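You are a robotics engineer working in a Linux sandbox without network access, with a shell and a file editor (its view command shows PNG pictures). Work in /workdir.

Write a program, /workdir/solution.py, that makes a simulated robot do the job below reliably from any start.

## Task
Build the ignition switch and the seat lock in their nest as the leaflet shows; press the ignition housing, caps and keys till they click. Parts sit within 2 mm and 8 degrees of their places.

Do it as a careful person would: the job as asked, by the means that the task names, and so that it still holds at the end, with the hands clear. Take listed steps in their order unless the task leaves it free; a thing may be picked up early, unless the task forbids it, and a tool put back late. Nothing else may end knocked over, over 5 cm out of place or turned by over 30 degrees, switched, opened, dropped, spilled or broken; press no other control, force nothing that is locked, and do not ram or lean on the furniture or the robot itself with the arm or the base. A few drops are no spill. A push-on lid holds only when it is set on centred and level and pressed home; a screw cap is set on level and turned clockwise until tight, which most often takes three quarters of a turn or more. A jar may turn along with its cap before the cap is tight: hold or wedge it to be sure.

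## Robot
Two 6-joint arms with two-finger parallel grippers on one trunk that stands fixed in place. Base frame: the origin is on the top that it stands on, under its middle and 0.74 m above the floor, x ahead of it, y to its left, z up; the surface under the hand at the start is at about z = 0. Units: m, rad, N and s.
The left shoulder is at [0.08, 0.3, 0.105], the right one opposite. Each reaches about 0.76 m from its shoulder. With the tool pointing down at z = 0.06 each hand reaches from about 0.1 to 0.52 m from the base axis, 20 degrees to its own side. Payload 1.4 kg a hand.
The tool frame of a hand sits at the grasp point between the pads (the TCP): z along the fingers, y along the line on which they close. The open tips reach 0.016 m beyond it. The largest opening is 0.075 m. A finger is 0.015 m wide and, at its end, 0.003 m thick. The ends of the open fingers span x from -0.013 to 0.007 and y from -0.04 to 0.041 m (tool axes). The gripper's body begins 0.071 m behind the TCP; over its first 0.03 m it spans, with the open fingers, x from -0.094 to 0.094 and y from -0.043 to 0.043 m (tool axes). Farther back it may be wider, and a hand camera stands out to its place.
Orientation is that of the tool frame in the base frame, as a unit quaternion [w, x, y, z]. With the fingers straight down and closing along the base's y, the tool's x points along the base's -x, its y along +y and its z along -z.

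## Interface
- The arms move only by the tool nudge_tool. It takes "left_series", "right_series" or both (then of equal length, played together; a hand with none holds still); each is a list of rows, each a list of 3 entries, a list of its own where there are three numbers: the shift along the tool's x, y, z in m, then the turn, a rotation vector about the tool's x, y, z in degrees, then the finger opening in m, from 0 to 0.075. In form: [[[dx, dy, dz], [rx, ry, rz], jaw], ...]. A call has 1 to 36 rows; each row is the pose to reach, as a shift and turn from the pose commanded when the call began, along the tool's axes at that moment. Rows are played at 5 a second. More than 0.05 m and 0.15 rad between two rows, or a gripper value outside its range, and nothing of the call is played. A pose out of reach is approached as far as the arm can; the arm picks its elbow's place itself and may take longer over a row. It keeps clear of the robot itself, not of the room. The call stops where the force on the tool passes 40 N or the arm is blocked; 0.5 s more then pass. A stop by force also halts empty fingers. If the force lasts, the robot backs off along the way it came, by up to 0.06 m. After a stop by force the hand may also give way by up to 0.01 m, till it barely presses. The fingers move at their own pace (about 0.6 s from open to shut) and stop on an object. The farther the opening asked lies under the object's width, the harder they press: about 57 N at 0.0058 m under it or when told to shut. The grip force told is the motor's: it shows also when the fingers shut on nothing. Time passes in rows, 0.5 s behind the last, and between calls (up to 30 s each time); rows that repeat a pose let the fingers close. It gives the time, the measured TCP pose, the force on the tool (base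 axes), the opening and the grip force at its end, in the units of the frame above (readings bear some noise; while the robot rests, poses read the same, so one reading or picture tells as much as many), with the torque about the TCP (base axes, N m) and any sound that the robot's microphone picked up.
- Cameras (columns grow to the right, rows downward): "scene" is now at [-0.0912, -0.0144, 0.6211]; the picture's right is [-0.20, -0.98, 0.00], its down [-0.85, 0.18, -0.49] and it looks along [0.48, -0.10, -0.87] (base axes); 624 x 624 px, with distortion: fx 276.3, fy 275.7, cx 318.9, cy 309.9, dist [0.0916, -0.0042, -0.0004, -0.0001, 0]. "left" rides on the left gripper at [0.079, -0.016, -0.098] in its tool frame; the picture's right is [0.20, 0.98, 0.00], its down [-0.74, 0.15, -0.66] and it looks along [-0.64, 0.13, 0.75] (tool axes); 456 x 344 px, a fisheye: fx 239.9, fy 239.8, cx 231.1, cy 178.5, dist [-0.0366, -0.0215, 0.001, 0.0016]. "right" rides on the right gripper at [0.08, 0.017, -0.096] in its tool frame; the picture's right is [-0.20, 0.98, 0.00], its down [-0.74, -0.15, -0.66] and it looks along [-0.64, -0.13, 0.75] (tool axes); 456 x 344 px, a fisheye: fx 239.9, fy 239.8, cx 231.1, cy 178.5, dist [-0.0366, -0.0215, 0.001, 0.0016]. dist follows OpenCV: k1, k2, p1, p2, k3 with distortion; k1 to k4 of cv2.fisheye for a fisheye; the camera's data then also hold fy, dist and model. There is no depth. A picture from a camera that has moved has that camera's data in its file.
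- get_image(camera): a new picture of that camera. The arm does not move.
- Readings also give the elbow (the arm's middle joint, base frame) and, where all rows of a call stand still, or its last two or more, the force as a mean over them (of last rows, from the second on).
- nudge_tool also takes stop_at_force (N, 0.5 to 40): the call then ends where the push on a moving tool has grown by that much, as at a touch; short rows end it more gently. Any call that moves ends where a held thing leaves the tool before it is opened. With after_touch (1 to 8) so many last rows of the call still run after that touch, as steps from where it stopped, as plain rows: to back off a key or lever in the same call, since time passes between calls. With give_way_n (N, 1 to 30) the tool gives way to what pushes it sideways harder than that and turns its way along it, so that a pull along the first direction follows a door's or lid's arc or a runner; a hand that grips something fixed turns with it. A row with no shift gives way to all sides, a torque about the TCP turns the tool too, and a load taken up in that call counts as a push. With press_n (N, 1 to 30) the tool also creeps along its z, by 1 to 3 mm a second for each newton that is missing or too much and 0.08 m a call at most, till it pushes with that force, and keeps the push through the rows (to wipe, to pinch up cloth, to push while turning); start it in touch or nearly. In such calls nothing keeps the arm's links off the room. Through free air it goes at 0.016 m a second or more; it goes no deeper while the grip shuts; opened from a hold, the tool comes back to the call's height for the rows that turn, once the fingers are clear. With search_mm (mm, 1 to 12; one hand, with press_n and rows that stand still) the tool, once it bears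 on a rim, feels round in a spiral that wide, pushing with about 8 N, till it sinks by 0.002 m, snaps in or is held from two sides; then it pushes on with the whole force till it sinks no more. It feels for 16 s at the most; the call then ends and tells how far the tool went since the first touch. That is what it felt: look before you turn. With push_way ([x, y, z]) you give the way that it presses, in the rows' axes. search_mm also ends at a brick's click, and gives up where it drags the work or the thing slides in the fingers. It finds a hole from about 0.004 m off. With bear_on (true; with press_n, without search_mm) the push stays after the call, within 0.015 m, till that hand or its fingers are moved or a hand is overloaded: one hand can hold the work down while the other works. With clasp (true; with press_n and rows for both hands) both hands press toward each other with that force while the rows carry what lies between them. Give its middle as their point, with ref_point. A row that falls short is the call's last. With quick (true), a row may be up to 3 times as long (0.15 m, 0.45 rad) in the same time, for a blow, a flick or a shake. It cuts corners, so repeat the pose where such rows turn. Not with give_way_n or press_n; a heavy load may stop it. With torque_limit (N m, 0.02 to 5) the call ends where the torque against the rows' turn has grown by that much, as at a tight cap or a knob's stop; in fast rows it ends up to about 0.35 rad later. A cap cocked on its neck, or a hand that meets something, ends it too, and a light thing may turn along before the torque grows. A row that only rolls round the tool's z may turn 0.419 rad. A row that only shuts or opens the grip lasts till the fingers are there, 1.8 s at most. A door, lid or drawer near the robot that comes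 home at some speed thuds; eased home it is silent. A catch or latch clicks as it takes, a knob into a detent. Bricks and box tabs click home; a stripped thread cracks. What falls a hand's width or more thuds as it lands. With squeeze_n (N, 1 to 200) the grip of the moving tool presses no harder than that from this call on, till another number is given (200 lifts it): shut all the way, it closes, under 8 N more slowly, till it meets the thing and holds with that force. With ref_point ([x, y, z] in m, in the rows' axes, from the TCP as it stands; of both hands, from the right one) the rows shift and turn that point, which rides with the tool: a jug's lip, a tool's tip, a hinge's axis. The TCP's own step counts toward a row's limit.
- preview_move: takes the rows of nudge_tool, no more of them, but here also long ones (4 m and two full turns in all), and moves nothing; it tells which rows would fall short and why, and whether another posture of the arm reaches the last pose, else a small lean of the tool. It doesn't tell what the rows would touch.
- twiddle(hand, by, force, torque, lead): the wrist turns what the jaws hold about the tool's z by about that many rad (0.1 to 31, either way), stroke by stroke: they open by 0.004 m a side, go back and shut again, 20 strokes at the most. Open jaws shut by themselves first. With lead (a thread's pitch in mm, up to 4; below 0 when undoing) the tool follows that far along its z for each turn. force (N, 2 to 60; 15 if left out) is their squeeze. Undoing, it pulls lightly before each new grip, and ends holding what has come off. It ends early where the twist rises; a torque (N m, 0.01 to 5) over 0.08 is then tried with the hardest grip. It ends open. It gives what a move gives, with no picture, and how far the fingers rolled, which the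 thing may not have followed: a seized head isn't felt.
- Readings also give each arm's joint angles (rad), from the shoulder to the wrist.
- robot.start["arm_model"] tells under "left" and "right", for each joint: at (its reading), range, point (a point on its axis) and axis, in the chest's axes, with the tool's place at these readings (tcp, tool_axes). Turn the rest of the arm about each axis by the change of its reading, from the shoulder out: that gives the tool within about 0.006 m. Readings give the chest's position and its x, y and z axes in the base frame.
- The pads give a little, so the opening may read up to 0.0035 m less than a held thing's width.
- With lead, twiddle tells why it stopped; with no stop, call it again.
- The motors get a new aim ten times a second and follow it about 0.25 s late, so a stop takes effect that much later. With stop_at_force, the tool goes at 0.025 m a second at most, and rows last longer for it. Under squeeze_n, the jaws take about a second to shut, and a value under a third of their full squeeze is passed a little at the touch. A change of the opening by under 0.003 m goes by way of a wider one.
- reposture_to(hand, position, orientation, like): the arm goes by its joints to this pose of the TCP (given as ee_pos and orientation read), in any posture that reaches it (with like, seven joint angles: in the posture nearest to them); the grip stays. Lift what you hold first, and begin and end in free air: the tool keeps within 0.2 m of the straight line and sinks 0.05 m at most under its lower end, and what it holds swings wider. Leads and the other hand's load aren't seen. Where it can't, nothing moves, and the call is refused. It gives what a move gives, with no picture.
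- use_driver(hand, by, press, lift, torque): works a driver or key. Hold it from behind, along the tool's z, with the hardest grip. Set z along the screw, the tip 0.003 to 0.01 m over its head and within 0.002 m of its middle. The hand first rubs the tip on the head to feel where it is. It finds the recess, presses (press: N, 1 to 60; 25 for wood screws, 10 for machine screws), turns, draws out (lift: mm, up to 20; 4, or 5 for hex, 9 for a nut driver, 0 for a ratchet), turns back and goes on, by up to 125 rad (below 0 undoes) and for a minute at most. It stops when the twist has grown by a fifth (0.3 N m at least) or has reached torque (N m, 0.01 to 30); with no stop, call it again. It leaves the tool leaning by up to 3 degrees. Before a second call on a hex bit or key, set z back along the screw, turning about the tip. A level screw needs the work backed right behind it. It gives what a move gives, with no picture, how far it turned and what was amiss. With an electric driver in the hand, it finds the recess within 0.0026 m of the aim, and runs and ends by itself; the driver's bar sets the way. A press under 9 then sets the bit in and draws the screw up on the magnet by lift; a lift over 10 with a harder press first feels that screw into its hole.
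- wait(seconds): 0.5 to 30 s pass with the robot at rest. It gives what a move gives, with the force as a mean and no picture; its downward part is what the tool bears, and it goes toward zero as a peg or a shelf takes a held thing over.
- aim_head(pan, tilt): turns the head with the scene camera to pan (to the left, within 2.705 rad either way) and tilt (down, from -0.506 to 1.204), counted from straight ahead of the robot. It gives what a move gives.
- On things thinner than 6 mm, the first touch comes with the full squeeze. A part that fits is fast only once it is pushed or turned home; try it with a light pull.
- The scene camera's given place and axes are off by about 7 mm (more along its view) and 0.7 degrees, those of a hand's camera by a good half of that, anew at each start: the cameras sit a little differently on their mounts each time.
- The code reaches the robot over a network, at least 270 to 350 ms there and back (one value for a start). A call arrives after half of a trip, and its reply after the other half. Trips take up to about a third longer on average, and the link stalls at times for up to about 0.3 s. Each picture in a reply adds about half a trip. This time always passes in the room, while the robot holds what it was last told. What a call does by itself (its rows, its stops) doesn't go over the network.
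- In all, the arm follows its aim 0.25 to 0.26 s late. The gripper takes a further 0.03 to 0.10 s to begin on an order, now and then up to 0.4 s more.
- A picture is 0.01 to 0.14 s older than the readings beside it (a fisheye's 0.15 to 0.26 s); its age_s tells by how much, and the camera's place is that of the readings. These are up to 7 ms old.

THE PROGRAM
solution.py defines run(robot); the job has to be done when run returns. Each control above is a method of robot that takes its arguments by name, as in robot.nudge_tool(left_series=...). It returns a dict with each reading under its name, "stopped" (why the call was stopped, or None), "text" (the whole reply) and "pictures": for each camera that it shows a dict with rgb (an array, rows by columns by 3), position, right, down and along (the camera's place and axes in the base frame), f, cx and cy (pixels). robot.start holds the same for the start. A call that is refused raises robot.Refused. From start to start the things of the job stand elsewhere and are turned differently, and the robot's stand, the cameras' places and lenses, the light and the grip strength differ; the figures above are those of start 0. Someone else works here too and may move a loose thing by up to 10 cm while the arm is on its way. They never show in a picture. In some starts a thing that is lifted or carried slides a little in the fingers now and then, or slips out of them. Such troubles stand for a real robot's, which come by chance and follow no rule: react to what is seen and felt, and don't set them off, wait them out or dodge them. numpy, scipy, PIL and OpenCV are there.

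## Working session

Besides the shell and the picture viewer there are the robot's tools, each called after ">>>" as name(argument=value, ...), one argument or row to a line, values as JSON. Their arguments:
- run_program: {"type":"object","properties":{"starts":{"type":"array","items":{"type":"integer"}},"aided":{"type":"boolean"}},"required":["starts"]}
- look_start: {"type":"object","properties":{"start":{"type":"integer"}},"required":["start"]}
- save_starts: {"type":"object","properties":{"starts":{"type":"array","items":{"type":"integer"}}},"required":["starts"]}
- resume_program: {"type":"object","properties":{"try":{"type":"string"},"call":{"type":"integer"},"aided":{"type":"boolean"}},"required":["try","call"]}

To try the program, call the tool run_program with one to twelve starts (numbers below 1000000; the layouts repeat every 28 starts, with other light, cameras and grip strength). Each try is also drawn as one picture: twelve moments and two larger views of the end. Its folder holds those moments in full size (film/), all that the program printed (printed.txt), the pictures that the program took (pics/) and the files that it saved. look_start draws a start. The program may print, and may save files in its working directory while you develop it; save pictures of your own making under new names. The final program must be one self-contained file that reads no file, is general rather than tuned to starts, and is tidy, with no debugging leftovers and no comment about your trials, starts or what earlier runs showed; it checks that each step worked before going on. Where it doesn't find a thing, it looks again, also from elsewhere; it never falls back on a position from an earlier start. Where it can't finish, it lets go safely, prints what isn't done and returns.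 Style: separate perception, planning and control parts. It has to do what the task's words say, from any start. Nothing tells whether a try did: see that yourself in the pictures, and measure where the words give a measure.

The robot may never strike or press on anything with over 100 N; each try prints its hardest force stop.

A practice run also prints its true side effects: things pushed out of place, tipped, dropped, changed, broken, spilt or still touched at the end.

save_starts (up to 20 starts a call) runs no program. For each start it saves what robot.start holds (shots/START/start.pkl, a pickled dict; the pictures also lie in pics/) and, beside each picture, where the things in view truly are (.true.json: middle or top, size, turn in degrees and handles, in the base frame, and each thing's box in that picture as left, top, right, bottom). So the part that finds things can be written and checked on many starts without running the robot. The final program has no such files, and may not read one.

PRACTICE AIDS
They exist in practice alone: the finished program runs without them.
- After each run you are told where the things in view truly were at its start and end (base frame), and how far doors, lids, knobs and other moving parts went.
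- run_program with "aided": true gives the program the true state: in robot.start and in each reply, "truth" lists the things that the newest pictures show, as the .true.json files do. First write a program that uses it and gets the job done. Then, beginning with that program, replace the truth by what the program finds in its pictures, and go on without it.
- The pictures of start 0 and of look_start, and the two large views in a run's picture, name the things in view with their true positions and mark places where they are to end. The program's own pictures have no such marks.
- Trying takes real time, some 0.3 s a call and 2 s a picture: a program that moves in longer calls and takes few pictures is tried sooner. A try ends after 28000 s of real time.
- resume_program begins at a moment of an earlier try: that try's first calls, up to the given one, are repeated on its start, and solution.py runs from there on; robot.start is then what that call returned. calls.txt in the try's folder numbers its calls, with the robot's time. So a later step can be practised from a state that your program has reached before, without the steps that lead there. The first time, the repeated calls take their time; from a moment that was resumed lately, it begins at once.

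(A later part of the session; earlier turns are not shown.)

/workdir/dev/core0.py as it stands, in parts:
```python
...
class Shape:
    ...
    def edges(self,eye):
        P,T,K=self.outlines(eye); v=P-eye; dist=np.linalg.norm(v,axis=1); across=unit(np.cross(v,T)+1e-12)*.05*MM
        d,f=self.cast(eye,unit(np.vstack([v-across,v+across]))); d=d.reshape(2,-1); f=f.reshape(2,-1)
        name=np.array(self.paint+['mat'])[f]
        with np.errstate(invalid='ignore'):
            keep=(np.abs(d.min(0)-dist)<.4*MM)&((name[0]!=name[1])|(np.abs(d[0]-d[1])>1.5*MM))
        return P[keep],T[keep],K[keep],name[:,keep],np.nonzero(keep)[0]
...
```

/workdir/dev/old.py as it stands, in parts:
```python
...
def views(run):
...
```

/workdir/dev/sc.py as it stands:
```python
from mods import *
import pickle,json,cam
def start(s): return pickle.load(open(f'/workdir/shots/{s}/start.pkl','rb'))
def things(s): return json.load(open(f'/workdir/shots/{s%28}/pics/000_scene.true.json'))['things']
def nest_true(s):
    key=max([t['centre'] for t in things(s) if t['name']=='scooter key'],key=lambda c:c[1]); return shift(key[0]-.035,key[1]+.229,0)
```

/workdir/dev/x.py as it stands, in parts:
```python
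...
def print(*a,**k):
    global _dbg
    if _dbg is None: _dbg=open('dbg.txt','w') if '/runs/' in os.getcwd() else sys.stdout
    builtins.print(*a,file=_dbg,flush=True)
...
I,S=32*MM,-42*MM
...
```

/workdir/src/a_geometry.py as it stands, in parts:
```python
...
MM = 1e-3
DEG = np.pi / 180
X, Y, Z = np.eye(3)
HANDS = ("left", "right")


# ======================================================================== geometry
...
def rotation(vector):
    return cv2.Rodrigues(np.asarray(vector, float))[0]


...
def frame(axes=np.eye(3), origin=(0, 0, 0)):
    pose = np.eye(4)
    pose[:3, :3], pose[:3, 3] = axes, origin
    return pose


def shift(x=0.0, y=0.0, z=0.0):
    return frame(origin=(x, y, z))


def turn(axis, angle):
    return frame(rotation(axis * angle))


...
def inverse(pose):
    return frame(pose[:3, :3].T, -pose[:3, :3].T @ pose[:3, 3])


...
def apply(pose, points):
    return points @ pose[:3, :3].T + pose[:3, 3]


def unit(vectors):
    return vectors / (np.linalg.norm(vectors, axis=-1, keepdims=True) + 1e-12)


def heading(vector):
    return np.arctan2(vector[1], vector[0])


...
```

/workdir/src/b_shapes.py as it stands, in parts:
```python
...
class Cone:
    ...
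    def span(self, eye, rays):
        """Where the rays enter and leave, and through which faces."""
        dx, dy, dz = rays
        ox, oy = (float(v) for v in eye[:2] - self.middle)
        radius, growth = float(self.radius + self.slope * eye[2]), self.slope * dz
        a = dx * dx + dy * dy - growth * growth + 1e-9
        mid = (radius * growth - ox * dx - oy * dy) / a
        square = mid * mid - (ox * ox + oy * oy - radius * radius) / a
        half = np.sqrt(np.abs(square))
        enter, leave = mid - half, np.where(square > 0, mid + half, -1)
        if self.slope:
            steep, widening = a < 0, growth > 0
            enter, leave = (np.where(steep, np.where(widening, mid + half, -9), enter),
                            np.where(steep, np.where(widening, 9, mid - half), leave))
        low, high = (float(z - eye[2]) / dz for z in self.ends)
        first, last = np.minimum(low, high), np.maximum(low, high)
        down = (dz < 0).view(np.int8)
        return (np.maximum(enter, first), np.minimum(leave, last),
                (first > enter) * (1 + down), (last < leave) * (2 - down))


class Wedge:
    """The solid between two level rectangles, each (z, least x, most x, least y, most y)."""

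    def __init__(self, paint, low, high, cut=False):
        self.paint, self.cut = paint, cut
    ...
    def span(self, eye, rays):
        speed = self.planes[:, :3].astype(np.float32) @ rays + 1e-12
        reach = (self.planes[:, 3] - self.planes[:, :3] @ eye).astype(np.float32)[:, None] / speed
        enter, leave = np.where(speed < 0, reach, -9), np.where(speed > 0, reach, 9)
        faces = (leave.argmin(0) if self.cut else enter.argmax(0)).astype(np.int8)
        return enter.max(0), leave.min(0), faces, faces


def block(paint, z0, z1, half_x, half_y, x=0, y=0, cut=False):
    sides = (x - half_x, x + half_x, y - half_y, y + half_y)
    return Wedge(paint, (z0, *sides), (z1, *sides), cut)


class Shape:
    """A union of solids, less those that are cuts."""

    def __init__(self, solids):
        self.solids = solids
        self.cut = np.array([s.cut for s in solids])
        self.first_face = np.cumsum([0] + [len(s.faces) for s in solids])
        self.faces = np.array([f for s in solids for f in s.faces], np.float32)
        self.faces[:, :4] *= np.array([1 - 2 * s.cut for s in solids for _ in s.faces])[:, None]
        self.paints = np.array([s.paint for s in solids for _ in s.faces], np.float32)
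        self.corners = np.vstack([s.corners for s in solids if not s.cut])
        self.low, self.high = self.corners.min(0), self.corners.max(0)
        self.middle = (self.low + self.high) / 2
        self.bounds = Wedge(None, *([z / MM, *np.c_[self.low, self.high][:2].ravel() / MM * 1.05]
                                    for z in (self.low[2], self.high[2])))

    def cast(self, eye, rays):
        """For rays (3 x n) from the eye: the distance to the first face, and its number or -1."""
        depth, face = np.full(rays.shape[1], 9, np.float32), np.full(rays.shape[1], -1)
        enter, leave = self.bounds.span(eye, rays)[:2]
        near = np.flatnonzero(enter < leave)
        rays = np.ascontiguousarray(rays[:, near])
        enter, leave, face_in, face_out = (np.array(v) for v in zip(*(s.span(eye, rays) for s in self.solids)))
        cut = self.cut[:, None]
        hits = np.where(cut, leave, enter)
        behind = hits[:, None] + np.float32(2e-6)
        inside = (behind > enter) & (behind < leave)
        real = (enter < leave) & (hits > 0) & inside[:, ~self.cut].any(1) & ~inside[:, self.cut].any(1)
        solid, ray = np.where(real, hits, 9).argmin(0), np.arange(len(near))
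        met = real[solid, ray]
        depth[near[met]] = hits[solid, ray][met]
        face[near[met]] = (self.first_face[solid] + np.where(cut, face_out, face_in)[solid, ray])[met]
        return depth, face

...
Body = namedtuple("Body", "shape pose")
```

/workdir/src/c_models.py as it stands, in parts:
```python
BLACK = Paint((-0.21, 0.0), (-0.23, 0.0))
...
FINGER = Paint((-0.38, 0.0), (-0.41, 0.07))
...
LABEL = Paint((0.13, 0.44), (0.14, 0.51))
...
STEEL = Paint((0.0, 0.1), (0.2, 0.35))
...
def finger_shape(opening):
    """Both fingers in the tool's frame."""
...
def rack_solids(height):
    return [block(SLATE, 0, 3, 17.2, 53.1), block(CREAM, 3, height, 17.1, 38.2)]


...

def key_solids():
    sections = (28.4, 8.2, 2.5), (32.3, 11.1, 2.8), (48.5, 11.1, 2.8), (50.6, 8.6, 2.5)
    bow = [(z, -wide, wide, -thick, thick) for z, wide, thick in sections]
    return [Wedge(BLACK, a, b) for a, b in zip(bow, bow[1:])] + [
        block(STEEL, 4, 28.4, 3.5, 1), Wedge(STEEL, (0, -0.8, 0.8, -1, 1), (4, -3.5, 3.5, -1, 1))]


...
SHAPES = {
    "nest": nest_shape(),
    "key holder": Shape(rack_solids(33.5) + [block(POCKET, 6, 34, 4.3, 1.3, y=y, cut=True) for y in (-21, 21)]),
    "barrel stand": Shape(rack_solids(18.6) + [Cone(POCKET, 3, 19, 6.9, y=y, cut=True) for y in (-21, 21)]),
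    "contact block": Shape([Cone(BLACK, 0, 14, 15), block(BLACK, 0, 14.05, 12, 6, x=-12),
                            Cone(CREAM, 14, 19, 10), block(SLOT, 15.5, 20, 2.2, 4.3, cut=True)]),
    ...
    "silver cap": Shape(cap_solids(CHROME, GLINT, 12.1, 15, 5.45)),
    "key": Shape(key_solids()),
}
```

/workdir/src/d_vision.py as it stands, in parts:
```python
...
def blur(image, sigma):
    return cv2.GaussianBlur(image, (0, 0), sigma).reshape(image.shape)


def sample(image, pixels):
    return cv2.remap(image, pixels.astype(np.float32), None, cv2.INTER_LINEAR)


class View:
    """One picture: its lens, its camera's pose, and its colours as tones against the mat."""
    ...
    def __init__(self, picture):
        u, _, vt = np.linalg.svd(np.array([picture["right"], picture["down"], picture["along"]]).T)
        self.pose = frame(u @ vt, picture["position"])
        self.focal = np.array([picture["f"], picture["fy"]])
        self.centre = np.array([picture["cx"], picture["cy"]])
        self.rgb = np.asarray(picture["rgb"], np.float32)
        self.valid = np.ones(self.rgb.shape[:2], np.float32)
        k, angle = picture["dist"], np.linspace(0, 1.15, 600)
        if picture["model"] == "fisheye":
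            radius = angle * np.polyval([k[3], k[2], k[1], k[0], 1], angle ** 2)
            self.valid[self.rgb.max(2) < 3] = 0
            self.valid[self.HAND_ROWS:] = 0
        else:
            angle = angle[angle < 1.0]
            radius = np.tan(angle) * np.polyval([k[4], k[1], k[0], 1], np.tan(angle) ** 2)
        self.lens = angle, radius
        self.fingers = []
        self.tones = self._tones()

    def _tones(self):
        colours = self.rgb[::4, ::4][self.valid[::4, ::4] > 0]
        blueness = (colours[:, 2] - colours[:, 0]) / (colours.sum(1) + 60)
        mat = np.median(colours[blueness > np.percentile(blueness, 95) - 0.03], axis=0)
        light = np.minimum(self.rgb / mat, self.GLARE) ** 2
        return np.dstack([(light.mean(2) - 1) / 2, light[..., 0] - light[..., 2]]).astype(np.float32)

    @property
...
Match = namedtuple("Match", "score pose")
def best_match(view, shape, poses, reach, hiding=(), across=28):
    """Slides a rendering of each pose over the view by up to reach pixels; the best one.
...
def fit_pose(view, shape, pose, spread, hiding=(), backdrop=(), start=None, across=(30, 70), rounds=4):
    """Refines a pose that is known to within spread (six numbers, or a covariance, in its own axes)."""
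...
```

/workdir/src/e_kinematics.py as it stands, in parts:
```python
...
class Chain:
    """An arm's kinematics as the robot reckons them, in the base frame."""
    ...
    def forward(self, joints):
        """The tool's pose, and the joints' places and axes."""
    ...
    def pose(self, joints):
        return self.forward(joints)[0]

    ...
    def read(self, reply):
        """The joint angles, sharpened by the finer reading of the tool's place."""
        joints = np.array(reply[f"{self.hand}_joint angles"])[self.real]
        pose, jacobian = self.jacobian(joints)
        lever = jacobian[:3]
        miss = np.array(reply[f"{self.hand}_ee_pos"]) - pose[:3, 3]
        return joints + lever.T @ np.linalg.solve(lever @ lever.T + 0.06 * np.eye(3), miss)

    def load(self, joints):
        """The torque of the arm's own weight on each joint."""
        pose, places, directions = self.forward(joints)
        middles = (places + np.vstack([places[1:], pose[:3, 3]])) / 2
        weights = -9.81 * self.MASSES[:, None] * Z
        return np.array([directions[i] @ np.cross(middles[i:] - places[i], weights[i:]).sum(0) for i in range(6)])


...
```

View /tmp/a.png

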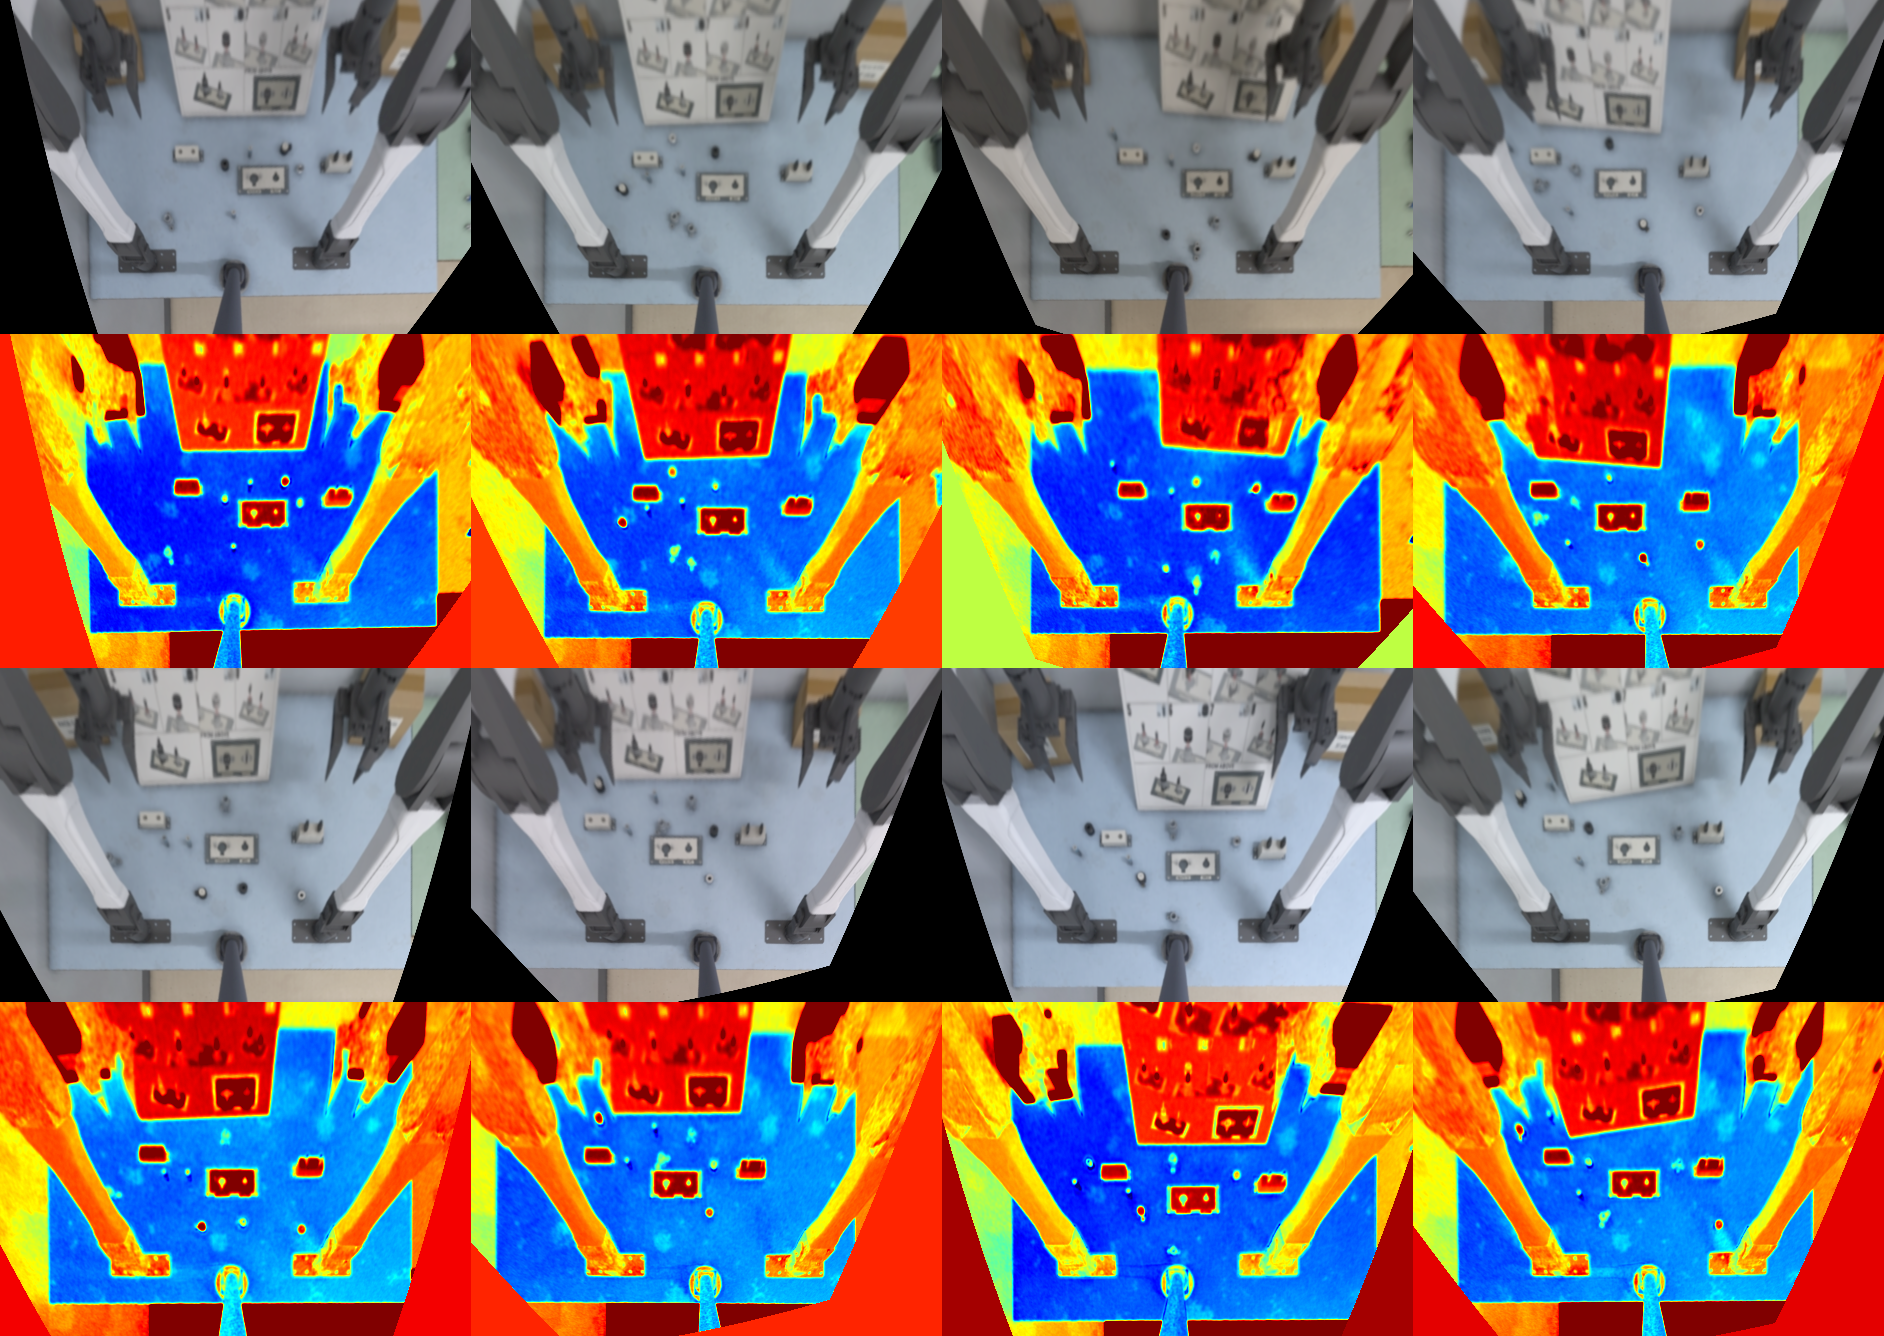

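```bash
cd /workdir
python - <<'E'
f='/workdir/src/b_shapes.py'; s=open(f).read()
s=s.replace('''                (first > enter) * (1 + down), (last < leave) * (2 - down))
''','''                (first > enter) * (1 + down), (last < leave) * (2 - down))

    def contains(self, points):
        z = points[..., 2]
        off_axis = np.linalg.norm(points[..., :2] - self.middle, axis=-1)
        return (z > self.ends[0]) & (z < self.ends[1]) & (off_axis < self.radius + self.slope * z)
''')
s=s.replace('''        return enter.max(0), leave.min(0), faces, faces
''','''        return enter.max(0), leave.min(0), faces, faces

    def contains(self, points):
        return (points @ self.planes[:, :3].T < self.planes[:, 3]).all(-1)

    def skin(self, spacing):
        """Points all over the faces, no farther apart than the spacing."""
        corners = self.corners.reshape(2, 2, 2, 3)
        counts = [int(np.linalg.norm(np.diff(corners, axis=k), axis=-1).max() / spacing) + 2 for k in range(3)]
        shares = [np.linspace([1, 0], [0, 1], count) for count in counts]
        inner = np.pad(np.ones(np.array(counts) - 2, bool), 1)
        return np.einsum("ai,bj,ck,ijkd->abcd", *shares, corners)[~inner]
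''')
s=s.replace('''        self.corners = np.vstack([s.corners for s in solids if not s.cut])
''','''        self.hulls = [s.corners for s in solids if not s.cut]
        self.corners = np.vstack(self.hulls)
''')
s=s.replace('''    def cast(self, eye, rays):''','''    def contains(self, points):
        """Whether the points lie in the shape or in one of its holes."""
        return np.any([s.contains(points) for s in self.solids if not s.cut], axis=0)

    def cast(self, eye, rays):''')
s=s.rstrip('\n')+'''


def hulls_of(bodies):
    """The corners of all convex pieces of the bodies, in the world."""
    return [apply(body.pose, hull) for body in bodies for hull in body.shape.hulls]


def rod(start, end, radius):
    """The corners of a rod with round ends."""
    ball = radius * unit(np.array([v for v in product((-1, 0, 1), repeat=3) if any(v)], float))
    return np.vstack([start + ball, end + ball])


'''
open(f,'w').write(s)
f='/workdir/src/c_models.py'; s=open(f).read().lstrip('\n')
s=s.replace('''def key_solids():
    sections = (28.4, 8.2, 2.5), (32.3, 11.1, 2.8), (48.5, 11.1, 2.8), (50.6, 8.6, 2.5)
    bow = [(z, -wide, wide, -thick, thick) for z, wide, thick in sections]
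    return [Wedge(BLACK, a, b) for a, b in zip(bow, bow[1:])] + [
        block(STEEL, 4, 28.4, 3.5, 1), Wedge(STEEL, (0, -0.8, 0.8, -1, 1), (4, -3.5, 3.5, -1, 1))]
''','''def key_solids(y=0, foot=0):
    # z, half the width, half the thickness
    blade = (0, 0.8, 1), (4, 3.5, 1), (28.4, 3.5, 1)
    bow = (28.4, 8.2, 2.5), (32.3, 11.1, 2.8), (48.5, 11.1, 2.8), (50.6, 8.6, 2.5)
    solids = []
    for paint, sections in ((STEEL, blade), (BLACK, bow)):
        levels = [(foot + z, -wide, wide, y - thick, y + thick) for z, wide, thick in sections]
        solids += [Wedge(paint, a, b) for a, b in zip(levels, levels[1:])]
    return solids
''')
s=s.replace('''    "barrel stand":''','''    "full key holder": Shape(rack_solids(33.5) + key_solids(-21, 5.7) + key_solids(21, 5.7)),
    "barrel stand":''')
s=s.replace('''    "key": Shape(key_solids()),
''','''    "key": Shape(key_solids()),
    "leaflet": Shape([block(LABEL, 0, 13.5 * step, 97 - 3.9 * step, 212, x=90 + 3.9 * step) for step in range(1, 21)]),
    "gripper": Shape([block(FINGER, -101, -71, 47, 65, x=-47), block(FINGER, -125, -71, 50, 43, x=50),
                      block(FINGER, -250, -101, 45, 45, x=-44)]),
''')
open(f,'w').write(s)
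f='/workdir/src/e_kinematics.py'; s=open(f).read()
s=s.replace('''    def load(self, joints):''','''    def hulls(self, joints):
        """Convex pieces that enclose the arm and its open hand."""
        pose, (foot, shoulder, elbow, wrist, _, hand), _ = self.forward(joints)
        links = [rod(foot, shoulder, 0.06), rod(shoulder, elbow, 0.055), rod(elbow, wrist, 0.085), rod(wrist, hand, 0.06)]
        return links + hulls_of([Body(SHAPES["gripper"], pose), Body(finger_shape(WIDE_OPEN), pose)])

    def load(self, joints):''')
open(f,'w').write(s)
f='/workdir/src/a_geometry.py'; s=open(f).read()
s=s.replace('''HANDS = ("left", "right")
''','''HANDS = ("left", "right")
WIDE_OPEN = 75 * MM
''')
open(f,'w').write(s)
E
cat > src/f_survey.py <<'E'


# ======================================================================== perception: the table from above

class Grid:
    """Square cells on the table round a middle; rows run along x."""

    HALF = np.array([0.5, 0.8])

    def __init__(self, cell, middle=(0, 0)):
        self.cell, self.low = cell, np.array(middle) - self.HALF
        self.size = tuple(np.round(2 * self.HALF / cell).astype(int))

    def place(self, cells):
        return self.low + np.asarray(cells) * self.cell

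    def fill(self, image, points, value):
        """Paints the convex outline of some points into an image of the grid."""
        cells = np.clip((points[:, :2] - self.low) / self.cell, -2e4, 2e4)[:, ::-1]
        cv2.fillConvexPoly(image, cv2.convexHull(np.round(cells * 8).astype(np.int32)), value, shift=3)

    def disc(self, radius):
        return cv2.getStructuringElement(cv2.MORPH_ELLIPSE, (2 * round(radius / self.cell) + 1,) * 2)

    def peaks(self, image, apart, least):
        """The places of the image's peaks, the highest first."""
        cells = np.argwhere((image >= cv2.dilate(image, self.disc(apart))) & (image > least))
        return list(self.place(cells[np.argsort(-image[tuple(cells.T)])]))


class Overview(Grid):
    """A view laid out on a level: its brightness, and its hue (0 for the blue mat, more for warmer things)."""

    def __init__(self, view, hiding, level=0.0, middle=(0, 0)):
        super().__init__(2.5 * MM, middle)
        self.view, self.level = view, level
        self.points = np.dstack([self.place(np.moveaxis(np.indices(self.size), 0, 2)), np.full(self.size, level)])
        pixels = view.pixels(self.points)
        light = np.log(sample(blur(view.rgb, 0.6), pixels) + 8) - np.log(view.mat + 8).astype(np.float32)
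        self.brightness, self.hue = light.mean(2), light[..., 0] - light[..., 2]
        self.seen = sample(view.valid, pixels) > 0.99
        self.seen &= ~self.behind(hiding)

    def behind(self, hulls):
        """The cells that the convex pieces cover in the view."""
        eye, covered = self.view.eye, np.zeros(self.size, np.uint8)
        for hull in hulls:
            if hull[:, 2].min() < eye[2]:
                drop = np.maximum(eye[2] - hull[:, 2:], 0.01)
                self.fill(covered, eye + (hull - eye) * (eye[2] - self.level) / drop, 1)
        return covered > 0

    def mat_edges(self):
        """The least and the most x and y of the mat."""
        mat = cv2.morphologyEx((self.seen & (self.hue < 0.07)).astype(np.uint8), cv2.MORPH_OPEN, self.disc(10 * MM))
        _, labels, sizes, _ = cv2.connectedComponentsWithStats(mat)
        mat = np.isin(labels, 1 + np.flatnonzero(sizes[1:, cv2.CC_STAT_AREA] * self.cell ** 2 > 0.01))
        spans = [np.flatnonzero(mat.sum(axis) * self.cell > 0.04)[[0, -1]] for axis in (1, 0)]
        return self.place(np.transpose(spans))

    def cartons(self):
        """Convex pieces that enclose the brown things."""
        count, labels, sizes, _ = cv2.connectedComponentsWithStats((self.seen & (self.hue > 0.55)).astype(np.uint8))
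        hulls = []
        for label in range(1, count):
            if sizes[label, cv2.CC_STAT_AREA] * self.cell ** 2 > 0.001:
                outline = self.place(cv2.convexHull(np.argwhere(labels == label))[:, 0])
                hulls.append(np.vstack([np.insert(outline, 2, z, axis=1) for z in (0, 0.1)]))
        return hulls

    def leaflet(self):
        """The best match for the straight edge on which the white leaflet stands."""
        white = (np.clip((self.hue - 0.15) / 0.08, -1, 1) * self.seen).astype(np.float32)
        offsets = np.dstack(np.mgrid[-110:111, -110:111]) * self.cell
        best = Match(-1, None)
        for yaw in np.arange(-30, 31, 1.5) * DEG:
            ahead, aside = np.moveaxis(offsets @ rotation(Z * yaw)[:2, :2], 2, 0)
            inside = (ahead > 0) & (np.abs(aside) < 0.21)
            kernel = (np.abs(ahead) < 0.025) * (np.abs(aside) < 0.25) * np.where(inside, 1, -1).astype(np.float32)
            _, top, _, where = cv2.minMaxLoc(cv2.filter2D(white, -1, kernel / np.abs(kernel).sum(), borderType=0))
            if top > best.score:
                best = Match(top, shift(*self.place(where[::-1])) @ turn(Z, yaw))
        return best

    def fixture(self, name, known):
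        """The best match for a fixture among the cream-coloured things."""
        free = self.seen & ~self.behind(known)
        cream = blur((free & (self.hue > 0.27) & (self.hue < 0.55)).astype(np.float32), 15 * MM / self.cell)
        matches = [best_match(self.view, SHAPES[name], [shift(*spot) @ turn(Z, yaw * DEG) for yaw in range(-30, 31, 10)],
                              reach=20, across=40) for spot in self.peaks(cream, 60 * MM, 0.25)[:8]]
        return max(matches, key=lambda match: match.score, default=Match(-1, None))

    def odd_spots(self, known, edges):
        """Where something small stands out from the mat, apart from the known things."""
        free = self.seen & ~self.behind(known) & (self.points[..., :2] > edges[0]).all(2) & (self.points[..., :2] < edges[1]).all(2)
        free = cv2.erode(free.astype(np.float32), self.disc(7.5 * MM))
        detail = 0
        for image in (self.brightness, 1.5 * self.hue):
            detail += (image - blur(image * free, 4) / (blur(free, 4) + 1e-3)) ** 2
        self.energy = np.sqrt(blur(detail * free, 2.5))
        return self.peaks(self.energy, 25 * MM, 0.03)
E
python - <<'E'
f='/workdir/src/d_vision.py'; s=open(f).read()
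s=s.replace('''        self.tones = self._tones()

    def _tones(self):
        colours = self.rgb[::4, ::4][self.valid[::4, ::4] > 0]
        blueness = (colours[:, 2] - colours[:, 0]) / (colours.sum(1) + 60)
        mat = np.median(colours[blueness > np.percentile(blueness, 95) - 0.03], axis=0)
        light = np.minimum(self.rgb / mat, self.GLARE) ** 2
        return np.dstack([(light.mean(2) - 1) / 2, light[..., 0] - light[..., 2]]).astype(np.float32)
''','''        self.mat = self._mat_colour()
        light = np.minimum(self.rgb / self.mat, self.GLARE) ** 2
        self.tones = np.dstack([(light.mean(2) - 1) / 2, light[..., 0] - light[..., 2]]).astype(np.float32)

    def _mat_colour(self):
        colours = self.rgb[::4, ::4][self.valid[::4, ::4] > 0]
        blueness = (colours[:, 2] - colours[:, 0]) / (colours.sum(1) + 60)
        return np.median(colours[blueness > np.percentile(blueness, 95) - 0.03], axis=0)
''')
open(f,'w').write(s)
E
cd dev; cat > s1.py <<'E'
from sc import *
import time
ims=[]
for s in range(28):
    t0=time.time(); S=start(s); v=View(S['pictures']['scene']); arms=[h for k in HANDS for c in [Chain(S,k)] for h in c.hulls(c.rest)]
    o=Overview(v,arms,middle=(.3,0)); lf=o.leaflet(); known=hulls_of([Body(SHAPES['leaflet'],lf.pose)]); out={}
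    for n in ('nest','full key holder','barrel stand'):
        m=o.fixture(n,known); p=m.pose.copy(); c=apply(p,SHAPES[n].middle)-v.eye; p=frame(origin=-c*p[2,3]/c[2])@p
        f=fit_pose(v,SHAPES[n],p,[.01,.01,.0005,.002,.002,.1],across=(40,80)); out[n]=(m.score,f.likeness,f.pose); known+=hulls_of([Body(SHAPES[n],f.pose)])
    N=out['nest'][2]; Nt=nest_true(s); L=[t for t in things(s) if t['name']=='leaflet'][0]; Lt=inverse(Nt)@shift(*L['centre'][:2])@turn(Z,(L['yaw']+90)*DEG)@shift(x=-.0965)
    e=lambda T:np.round([T[0,3]/MM,T[1,3]/MM,heading(T[:3,0])/DEG]).astype(int)
    v.pose=inverse(N)@v.pose; mv=lambda H:[apply(inverse(N),h) for h in H]; o=Overview(v,mv(arms)); E=o.mat_edges()
    print(s,'leaf %.2f'%lf.score,e(inverse(Lt)@inverse(N)@lf.pose),*['| %.2f %.2f %s'%(a,b,e(inverse(Nt if n=='nest' else N)@p)) for n,(a,b,p) in out.items()],(E.ravel()/MM).astype(int),'%.1fs'%(time.time()-t0))
E
OMP_NUM_THREADS=1 python s1.py
```

```text
0 leaf 0.91 [348 321   8] | 0.10 0.09 [-385 -223   -8] | 0.26 0.56 [-104  251   11] | 0.16 0.38 [-116  487   10] [-232 -335  497  797] 4.0s
1 leaf 0.90 [329 360   6] | 0.08 0.08 [-396 -226   -7] | 0.08 0.28 [-85 497   1] | 0.27 0.41 [-76 186  13] [-267 -337  497  797] 3.6s
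2 leaf 0.90 [409 107   0] | 0.26 0.41 [-399 -146    1] | 0.27 0.65 [-49 229  -9] | 0.05 0.11 [ -17 -243   -2] [-195 -467  497  742] 4.2s
3 leaf 0.91 [196 527  27] | 0.10 0.01 [-417 -294  -28] | 0.27 0.67 [-150  220   37] | 0.14 0.44 [-283  476   33] [-329 -165  497  797] 4.0s
4 leaf 0.89 [374 368   0] | 0.12 0.03 [-390 -342    1] | 0.03 0.11 [-37 147  -1] | 0.16 0.53 [-39 601  -2] [-114 -270  497  797] 3.6s
5 leaf 0.83 [412 -47 -25] | 0.07 0.01 [-410 -176   24] | 0.12 0.26 [-111 -244  -23] | 0.28 0.58 [124 362 -36] [ -84 -542  497  667] 4.1s
6 leaf 0.86 [372 399   0] | 0.19 0.51 [-397 -365   -1] | 0.07 0.02 [  -3 -212  -31] | 0.20 0.50 [-86 572   0] [-267 -237  497  797] 3.0s
7 leaf 0.91 [428 413   1] | 0.11 0.31 [-395 -441   -2] | 0.10 0.37 [-75 706   1] | 0.05 0.12 [-55 274  10] [-234 -155  497  797] 3.3s
8 leaf 0.86 [390 356   0] | 0.21 0.53 [-390 -324    0] | 0.06 0.12 [ -68 -116  -31] | 0.32 0.43 [-42 215   3] [-282 -262  497  797] 3.7s
9 leaf 0.89 [358 578   4] | 0.13 0.08 [-390 -515   -6] | 0.06 0.12 [-57 212  -4] | 0.17 0.57 [-109  741    6] [-237  -65  497  797] 3.8s
10 leaf 0.89 [403 475   0] | 0.31 0.53 [-391 -484    0] | 0.12 0.33 [-13 689   0] | 0.15 0.27 [-28 113  -2] [-310 -137  497  797] 3.8s
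11 leaf 0.89 [209 501  28] | 0.08 0.00 [-407 -278  -29] | 0.27 0.55 [-199  333   27] | 0.16 0.50 [-280  454   30] [-349 -197  497  797] 3.7s
12 leaf 0.90 [356 394   0] | 0.30 0.60 [-387 -364   -1] | 0.26 0.65 [-61 243  15] | 0.15 0.48 [-64 590   0] [-202 -234  497  797] 4.0s
13 leaf 0.90 [434 -44  13] | 0.16 0.02 [-414  193  -13] | 0.07 0.27 [  99 -582   11] | 0.20 0.47 [   6 -284   19] [-130 -745  497  484] 3.1s
14 leaf 0.80 [394  38   0] | 0.30 0.35 [-392  -12    0] | 0.12 0.37 [-61 204   5] | 0.95 0.97 [468 266   1] [ -82 -592  497  607] 3.7s
15 leaf 0.89 [3 0 0] | 0.94 0.91 [-2 14 -1] | 0.69 0.81 [  36 -250    0] | 0.93 0.93 [ 76 258   0] [-432 -597  457  607] 3.9s
16 leaf 0.87 [416 388  -1] | 0.14 0.49 [-394 -396   -1] | 0.11 0.27 [-68 664  -4] | 0.06 0.12 [-51 226   9] [-210 -207  497  797] 3.9s
17 leaf 0.88 [500  78  -3] | 0.25 0.21 [-471 -112    2] | 0.15 0.61 [ 10 218  -9] | 0.09 0.12 [  30 -220   18] [-185 -497  497  740] 3.6s
18 leaf 0.88 [426 316   0] | 0.30 0.53 [-392 -350    0] | 0.11 0.35 [-35 580   1] | 0.15 0.19 [  10 -216  -25] [-202 -262  497  797] 4.1s
19 leaf 0.84 [ 94 780  31] | 0.03 -0.09 [-465 -539  -31] | 0.30 0.55 [-223  387   31] | 0.31 0.59 [-112  253   51] [-339   20  497  797] 4.2s
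20 leaf 0.78 [392 347  13] | 0.09 0.05 [-407 -241  -14] | 0.27 0.66 [-85 188  24] | 0.16 0.45 [-119  477   13] [-229 -312  497  797] 4.0s
21 leaf 0.89 [461 -67  -9] | 0.28 0.34 [-458  -62    9] | 0.06 0.21 [ -25 -318  -10] | 0.31 0.49 [ 37 202 -20] [ -49 -615  497  617] 3.9s
22 leaf 0.87 [ 6  0 -1] | 0.96 0.89 [4 6 0] | 0.64 0.80 [  36 -253    0] | 0.94 0.93 [ 78 260   0] [-430 -595  455  609] 2.5s
23 leaf 0.90 [433 426   1] | 0.26 0.57 [-403 -455    0] | 0.11 0.34 [-65 696   0] | 0.28 0.59 [-18 547 -12] [-252 -152  497  797] 3.1s
24 leaf 0.89 [ 409 -190    0] | 0.29 0.31 [-395  195    0] | 0.28 0.62 [ -56 -227    3] | 0.06 0.13 [ -29 -573  -30] [-222 -800  497  417] 4.1s
25 leaf 0.90 [435 376  -1] | 0.12 0.09 [-403 -416    0] | 0.10 0.30 [-50 661   0] | 0.06 0.10 [-20 116  11] [-197 -190  497  797] 3.7s
26 leaf 0.89 [386 392   1] | 0.26 0.52 [-389 -384    0] | 0.31 0.57 [-73 446  -3] | 0.31 0.60 [-77 259  18] [-312 -224  497  797] 4.0s
27 leaf 0.89 [ 375 -214   -1] | 0.23 0.60 [-391  161    0] | 0.65 0.64 [461  85   0] | 0.41 0.43 [ 440 -420   -1] [ -84 -767  497  437] 3.2s
```

```bash
cd /workdir; python - <<'E'
f='/workdir/src/f_survey.py'; s=open(f).read()
s=s.replace('''    def cartons(self):''','''    def crop(self, edges):
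        self.seen &= ((self.points[..., :2] > edges[0]) & (self.points[..., :2] < edges[1])).all(2)
        return self

    def cartons(self):''')
s=s.replace('''    def odd_spots(self, known, edges):''','''    def odd_spots(self, known):''')
s=s.replace('''        free = self.seen & ~self.behind(known) & (self.points[..., :2] > edges[0]).all(2) & (self.points[..., :2] < edges[1]).all(2)
        free = cv2.erode(free.astype(np.float32), self.disc(7.5 * MM))''','''        free = cv2.erode((self.seen & ~self.behind(known)).astype(np.float32), self.disc(7.5 * MM))''')
open(f,'w').write(s)
E
cd dev; sed -i 's/o=Overview(v,arms,middle=(.3,0)); /o=Overview(v,arms,middle=(.3,0)); o.crop(o.mat_edges()); /' s1.py; OMP_NUM_THREADS=1 python s1.py
```

```text
0 leaf 0.91 [382  14   1] | 0.38 0.35 [-370   14   -1] | 0.11 0.21 [  13 -375  -26] | 0.23 0.50 [-79 206 -12] [-200 -590  497  587] 3.9s
1 leaf 0.90 [358 292  -1] | 0.27 0.47 [-377 -226    0] | 0.12 0.25 [  -5 -221  -26] | 0.27 0.53 [-62 195  10] [-252 -370  497  797] 3.8s
2 leaf 0.90 [ 4 -1  0] | 0.92 0.92 [-6 -1  1] | 0.71 0.81 [  35 -252    0] | 0.90 0.96 [ 78 256   0] [-500 -605  450  602] 3.1s
3 leaf 0.91 [406 304   0] | 0.28 0.54 [-406 -316    0] | 0.08 0.08 [  7 159 -29] | 0.29 0.48 [-29 450 -10] [-135 -282  497  797] 4.2s
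4 leaf 0.89 [358 384   2] | 0.28 0.50 [-386 -346    0] | 0.24 0.64 [-43 296  13] | 0.27 0.40 [-54 457   1] [-130 -257  497  797] 4.2s
5 leaf 0.83 [380 117  -1] | 0.20 0.48 [-388  -84    0] | 0.24 0.64 [-59 284 -15] | 0.23 0.23 [ -26 -349    0] [-145 -502  497  685] 4.4s
6 leaf 0.86 [388 213   0] | 0.36 0.37 [-395 -178   -1] | 0.30 0.55 [-36 210 -11] | 0.28 0.56 [  25 -360    0] [-267 -425  497  794] 4.4s
7 leaf 0.91 [ 379 -205    0] | 0.39 0.25 [-387  166    0] | 0.09 0.13 [   7 -358   30] | 0.13 0.14 [  12 -569  -18] [-224 -767  497  427] 4.2s
8 leaf 0.86 [282 653   9] | 0.15 0.07 [-394 -532   -9] | 0.05 0.12 [-63 124 -24] | 0.29 0.57 [ -2 198   9] [-362  -35  497  797] 4.5s
9 leaf 0.89 [ 5  5 -1] | 0.92 0.88 [18  1 -1] | 0.71 0.79 [ 66 250  -1] | 0.55 0.39 [  26 -256    0] [-349 -600  452  605] 2.8s
10 leaf 0.89 [403 363   0] | 0.29 0.51 [-390 -371    0] | 0.14 0.33 [ 23 460   1] | 0.36 0.51 [  25 -202    0] [-310 -247  497  797] 4.1s
11 leaf 0.89 [400 276  -1] | 0.28 0.44 [-379 -306    0] | 0.08 0.43 [-65 576  -1] | 0.04 0.06 [ -8 144  28] [-154 -292  497  797] 4.4s
12 leaf 0.90 [351 293   0] | 0.32 0.50 [-372 -262   -1] | 0.70 0.67 [437 502   0] | 0.47 0.50 [418   5  -1] [-214 -335  497  797] 3.8s
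13 leaf 0.90 [405 453   0] | 0.33 0.57 [-400 -447    0] | 0.08 0.10 [ 10 655 -25] | 0.09 0.10 [ 13 191 -18] [-195 -162  497  797] 4.1s
14 leaf 0.80 [382  41   0] | 0.38 0.59 [-380  -13    0] | 0.11 0.15 [ -6 208  29] | 0.95 0.97 [454 269   1] [ -92 -590  497  609] 3.6s
15 leaf 0.89 [ 381 -202    0] | 0.33 0.51 [-382  213   -1] | 0.69 0.81 [ 418 -445    0] | 0.93 0.93 [458  63   0] [ -49 -792  497  412] 3.5s
16 leaf 0.87 [ 394 -224   -1] | 0.27 0.34 [-386  218   -1] | 0.08 0.04 [   8 -348   29] | 0.12 0.05 [  22 -557   11] [-210 -800  497  389] 4.1s
17 leaf 0.88 [401 130   3] | 0.41 0.14 [-391  -97   -4] | 0.25 0.64 [-38 192  -6] | 0.12 0.12 [  34 -257    8] [-282 -485  497  757] 4.4s
18 leaf 0.88 [427 327   0] | 0.30 0.52 [-391 -361    0] | 0.15 0.50 [ 23 231   0] | 0.35 0.57 [  25 -158    0] [-202 -250  497  797] 4.2s
19 leaf 0.84 [399 489   1] | 0.48 0.43 [-406 -490   -1] | 0.13 0.26 [ 16 113  14] | 0.29 0.47 [ 23 639   0] [-240 -112  497  797] 4.3s
20 leaf 0.78 [ 1  0 -1] | 0.95 0.90 [ 2 -8  0] | 0.71 0.69 [ 64 247  -1] | 0.53 0.33 [  26 -255   -2] [-344 -600  445  597] 2.8s
21 leaf 0.89 [ 4  2 -1] | 0.94 0.87 [ 8 -4  1] | 0.72 0.72 [ 64 248   0] | 0.53 0.41 [  25 -258   -5] [-349 -607  447  597] 2.9s
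22 leaf 0.87 [392  -7   0] | 0.24 0.39 [-382   19   -1] | 0.23 0.41 [  9 183   1] | 0.94 0.93 [459 257   1] [ -42 -602  497  607] 4.2s
23 leaf 0.90 [414 309   1] | 0.30 0.48 [-390 -341    0] | 0.22 0.57 [ 11 113   0] | 0.39 0.37 [ 13 425  -1] [-262 -267  497  797] 4.3s
24 leaf 0.89 [406 431   0] | 0.32 0.75 [-393 -421    0] | 0.28 0.75 [ 24 177   0] | 0.29 0.72 [ 22 314   1] [-224 -200  497  797] 3.8s
25 leaf 0.90 [421 306  -1] | 0.30 0.58 [-398 -336    0] | 0.28 0.57 [-39 400  -2] | 0.30 0.51 [-51 232  12] [-207 -265  497  797] 3.9s
26 leaf 0.89 [389 350   0] | 0.29 0.52 [-390 -345    0] | 0.28 0.52 [23 97 -1] | 0.26 0.54 [  25 -211    0] [-310 -265  497  797] 3.7s
27 leaf 0.89 [ 389 -105   -2] | 0.36 0.29 [-389   45    1] | 0.65 0.64 [462 196   0] | 0.41 0.43 [ 436 -309   -2] [ -87 -655  497  552] 2.4s
```

```bash
cd /workdir/dev; sed -i "s/for h in c.hulls(c.rest)\]/for h in c.hulls(c.rest)]+[rod(np.zeros(3),np.array([-.15,0,.55]),.055)]/; s/('nest','full key holder','barrel stand')/('nest','barrel stand','full key holder')/" s1.py; OMP_NUM_THREADS=1 python s1.py
```

```text
0 leaf 0.91 [ 3  2 -1] | 0.93 0.92 [12  9  1] | 0.93 0.94 [ 76 253   0] | 0.72 0.78 [  34 -246    1] [-344 -592  450  592] 2.2s
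1 leaf 0.90 [11  4 -1] | 0.93 0.87 [12  4 -1] | 0.88 0.90 [ 80 262   0] | 0.67 0.74 [  37 -253    0] [-355 -597  464  615] 2.3s
2 leaf 0.90 [ 4 -1  0] | 0.92 0.92 [-6 -1  1] | 0.90 0.96 [ 78 256   0] | 0.71 0.81 [  35 -252    0] [-352 -605  450  602] 3.2s
3 leaf 0.91 [ 2 -1 -1] | 0.96 0.91 [-10  -1   0] | 0.94 0.95 [ 77 255   0] | 0.70 0.81 [  35 -250    0] [-347 -600  442  605] 2.8s
4 leaf 0.89 [4 0 1] | 0.95 0.91 [ 7 -3  1] | 0.92 0.95 [ 76 256   0] | 0.71 0.76 [  35 -250    1] [-347 -600  450  602] 2.3s
5 leaf 0.83 [-3  4 -1] | 0.89 0.90 [1 3 0] | 0.92 0.95 [ 75 252  -1] | 0.69 0.80 [  33 -244    1] [-344 -590  442  597] 2.5s
6 leaf 0.86 [ 8 -4 -1] | 0.94 0.88 [ 6 -1  0] | 0.89 0.92 [ 81 260  -1] | 0.71 0.84 [  34 -253    0] [-352 -602  450  615] 2.5s
7 leaf 0.91 [ 2 -1  0] | 0.94 0.90 [ 5 -6  0] | 0.90 0.96 [ 75 254  -1] | 0.68 0.77 [  34 -248    1] [-344 -600  447  597] 2.2s
8 leaf 0.86 [ 8 -4  0] | 0.93 0.94 [ 8 17  0] | 0.92 0.95 [ 80 260   0] | 0.67 0.86 [  35 -253    0] [-349 -602  452  609] 2.4s
9 leaf 0.89 [ 5  5 -1] | 0.92 0.88 [18  1 -1] | 0.88 0.95 [ 77 258  -1] | 0.66 0.73 [  35 -250    1] [-349 -600  452  605] 2.4s
10 leaf 0.89 [5 0 0] | 0.89 0.88 [ 10 -13   0] | 0.88 0.94 [ 77 256   0] | 0.61 0.73 [  36 -253    0] [-349 -610  455  597] 3.0s
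11 leaf 0.89 [ 2  1 -1] | 0.94 0.89 [-2 -5  0] | 0.94 0.94 [ 76 253  -1] | 0.70 0.72 [  35 -247    0] [-344 -595  455  597] 2.8s
12 leaf 0.90 [1 1 0] | 0.90 0.86 [  7 -11  -1] | 0.93 0.95 [ 75 251   0] | 0.70 0.77 [  34 -246    0] [-342 -595  450  592] 2.7s
13 leaf 0.90 [ 7  2 -1] | 0.93 0.85 [-3  3  1] | 0.93 0.90 [ 80 260   0] | 0.72 0.76 [  35 -256   -1] [-355 -610  455  609] 3.3s
14 leaf 0.80 [ 3 -1 -1] | 0.95 0.93 [ 1 -2  0] | 0.95 0.97 [ 76 255   0] | 0.67 0.86 [  35 -250    0] [-347 -600  452  600] 2.8s
15 leaf 0.89 [3 0 0] | 0.94 0.91 [-2 14 -1] | 0.93 0.93 [ 76 258   0] | 0.69 0.81 [  36 -250    0] [-352 -597  457  607] 2.8s
16 leaf 0.87 [ 5  6 -1] | 0.94 0.88 [ 8 -4 -1] | 0.92 0.91 [ 77 258   0] | 0.68 0.67 [  36 -252    0] [-352 -602  452  607] 2.7s
17 leaf 0.88 [11 -6  0] | 0.93 0.83 [ 7 15  0] | 0.89 0.89 [ 80 266   0] | 0.65 0.72 [  37 -256   -1] [-360 -607  462  622] 2.9s
18 leaf 0.88 [ 7 -2  0] | 0.93 0.93 [ 4 -4  0] | 0.93 0.96 [ 78 257   0] | 0.72 0.81 [  36 -252    0] [-349 -605  459  602] 2.5s
19 leaf 0.84 [ 4 -7  1] | 0.93 0.91 [-2 -3 -1] | 0.87 0.90 [ 76 257   0] | 0.71 0.84 [  36 -252   -1] [-347 -607  450  602] 2.8s
20 leaf 0.78 [ 1  0 -1] | 0.95 0.90 [ 2 -8  0] | 0.93 0.94 [ 75 253   0] | 0.68 0.78 [  34 -248    0] [-344 -600  445  597] 2.8s
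21 leaf 0.89 [ 4  2 -1] | 0.94 0.87 [ 8 -4  1] | 0.89 0.94 [ 75 254   0] | 0.69 0.77 [  36 -251    0] [-349 -607  447  597] 2.7s
22 leaf 0.87 [ 6  0 -1] | 0.96 0.89 [4 6 0] | 0.94 0.93 [ 78 260   0] | 0.64 0.80 [  36 -253    0] [-352 -595  455  609] 2.8s
23 leaf 0.90 [2 0 0] | 0.96 0.92 [-9  4  1] | 0.94 0.95 [ 77 255  -1] | 0.67 0.78 [  35 -252    1] [-352 -607  450  602] 2.6s
24 leaf 0.89 [8 5 0] | 0.92 0.79 [7 1 0] | 0.90 0.88 [ 79 262   0] | 0.66 0.65 [  37 -258   -1] [-355 -620  462  612] 2.6s
25 leaf 0.90 [ 5 -1 -1] | 0.96 0.89 [-3 -4  0] | 0.93 0.92 [ 76 256  -1] | 0.69 0.72 [  36 -250    0] [-347 -600  447  600] 2.8s
26 leaf 0.89 [ 5 -2  0] | 0.94 0.89 [ 7 -7  0] | 0.91 0.94 [ 78 256  -1] | 0.71 0.79 [  36 -251    0] [-347 -602  450  600] 2.6s
27 leaf 0.89 [ 7  2 -1] | 0.91 0.88 [5 1 0] | 0.94 0.93 [ 77 257   0] | 0.64 0.73 [  36 -251    0] [-349 -602  459  602] 2.6s
```

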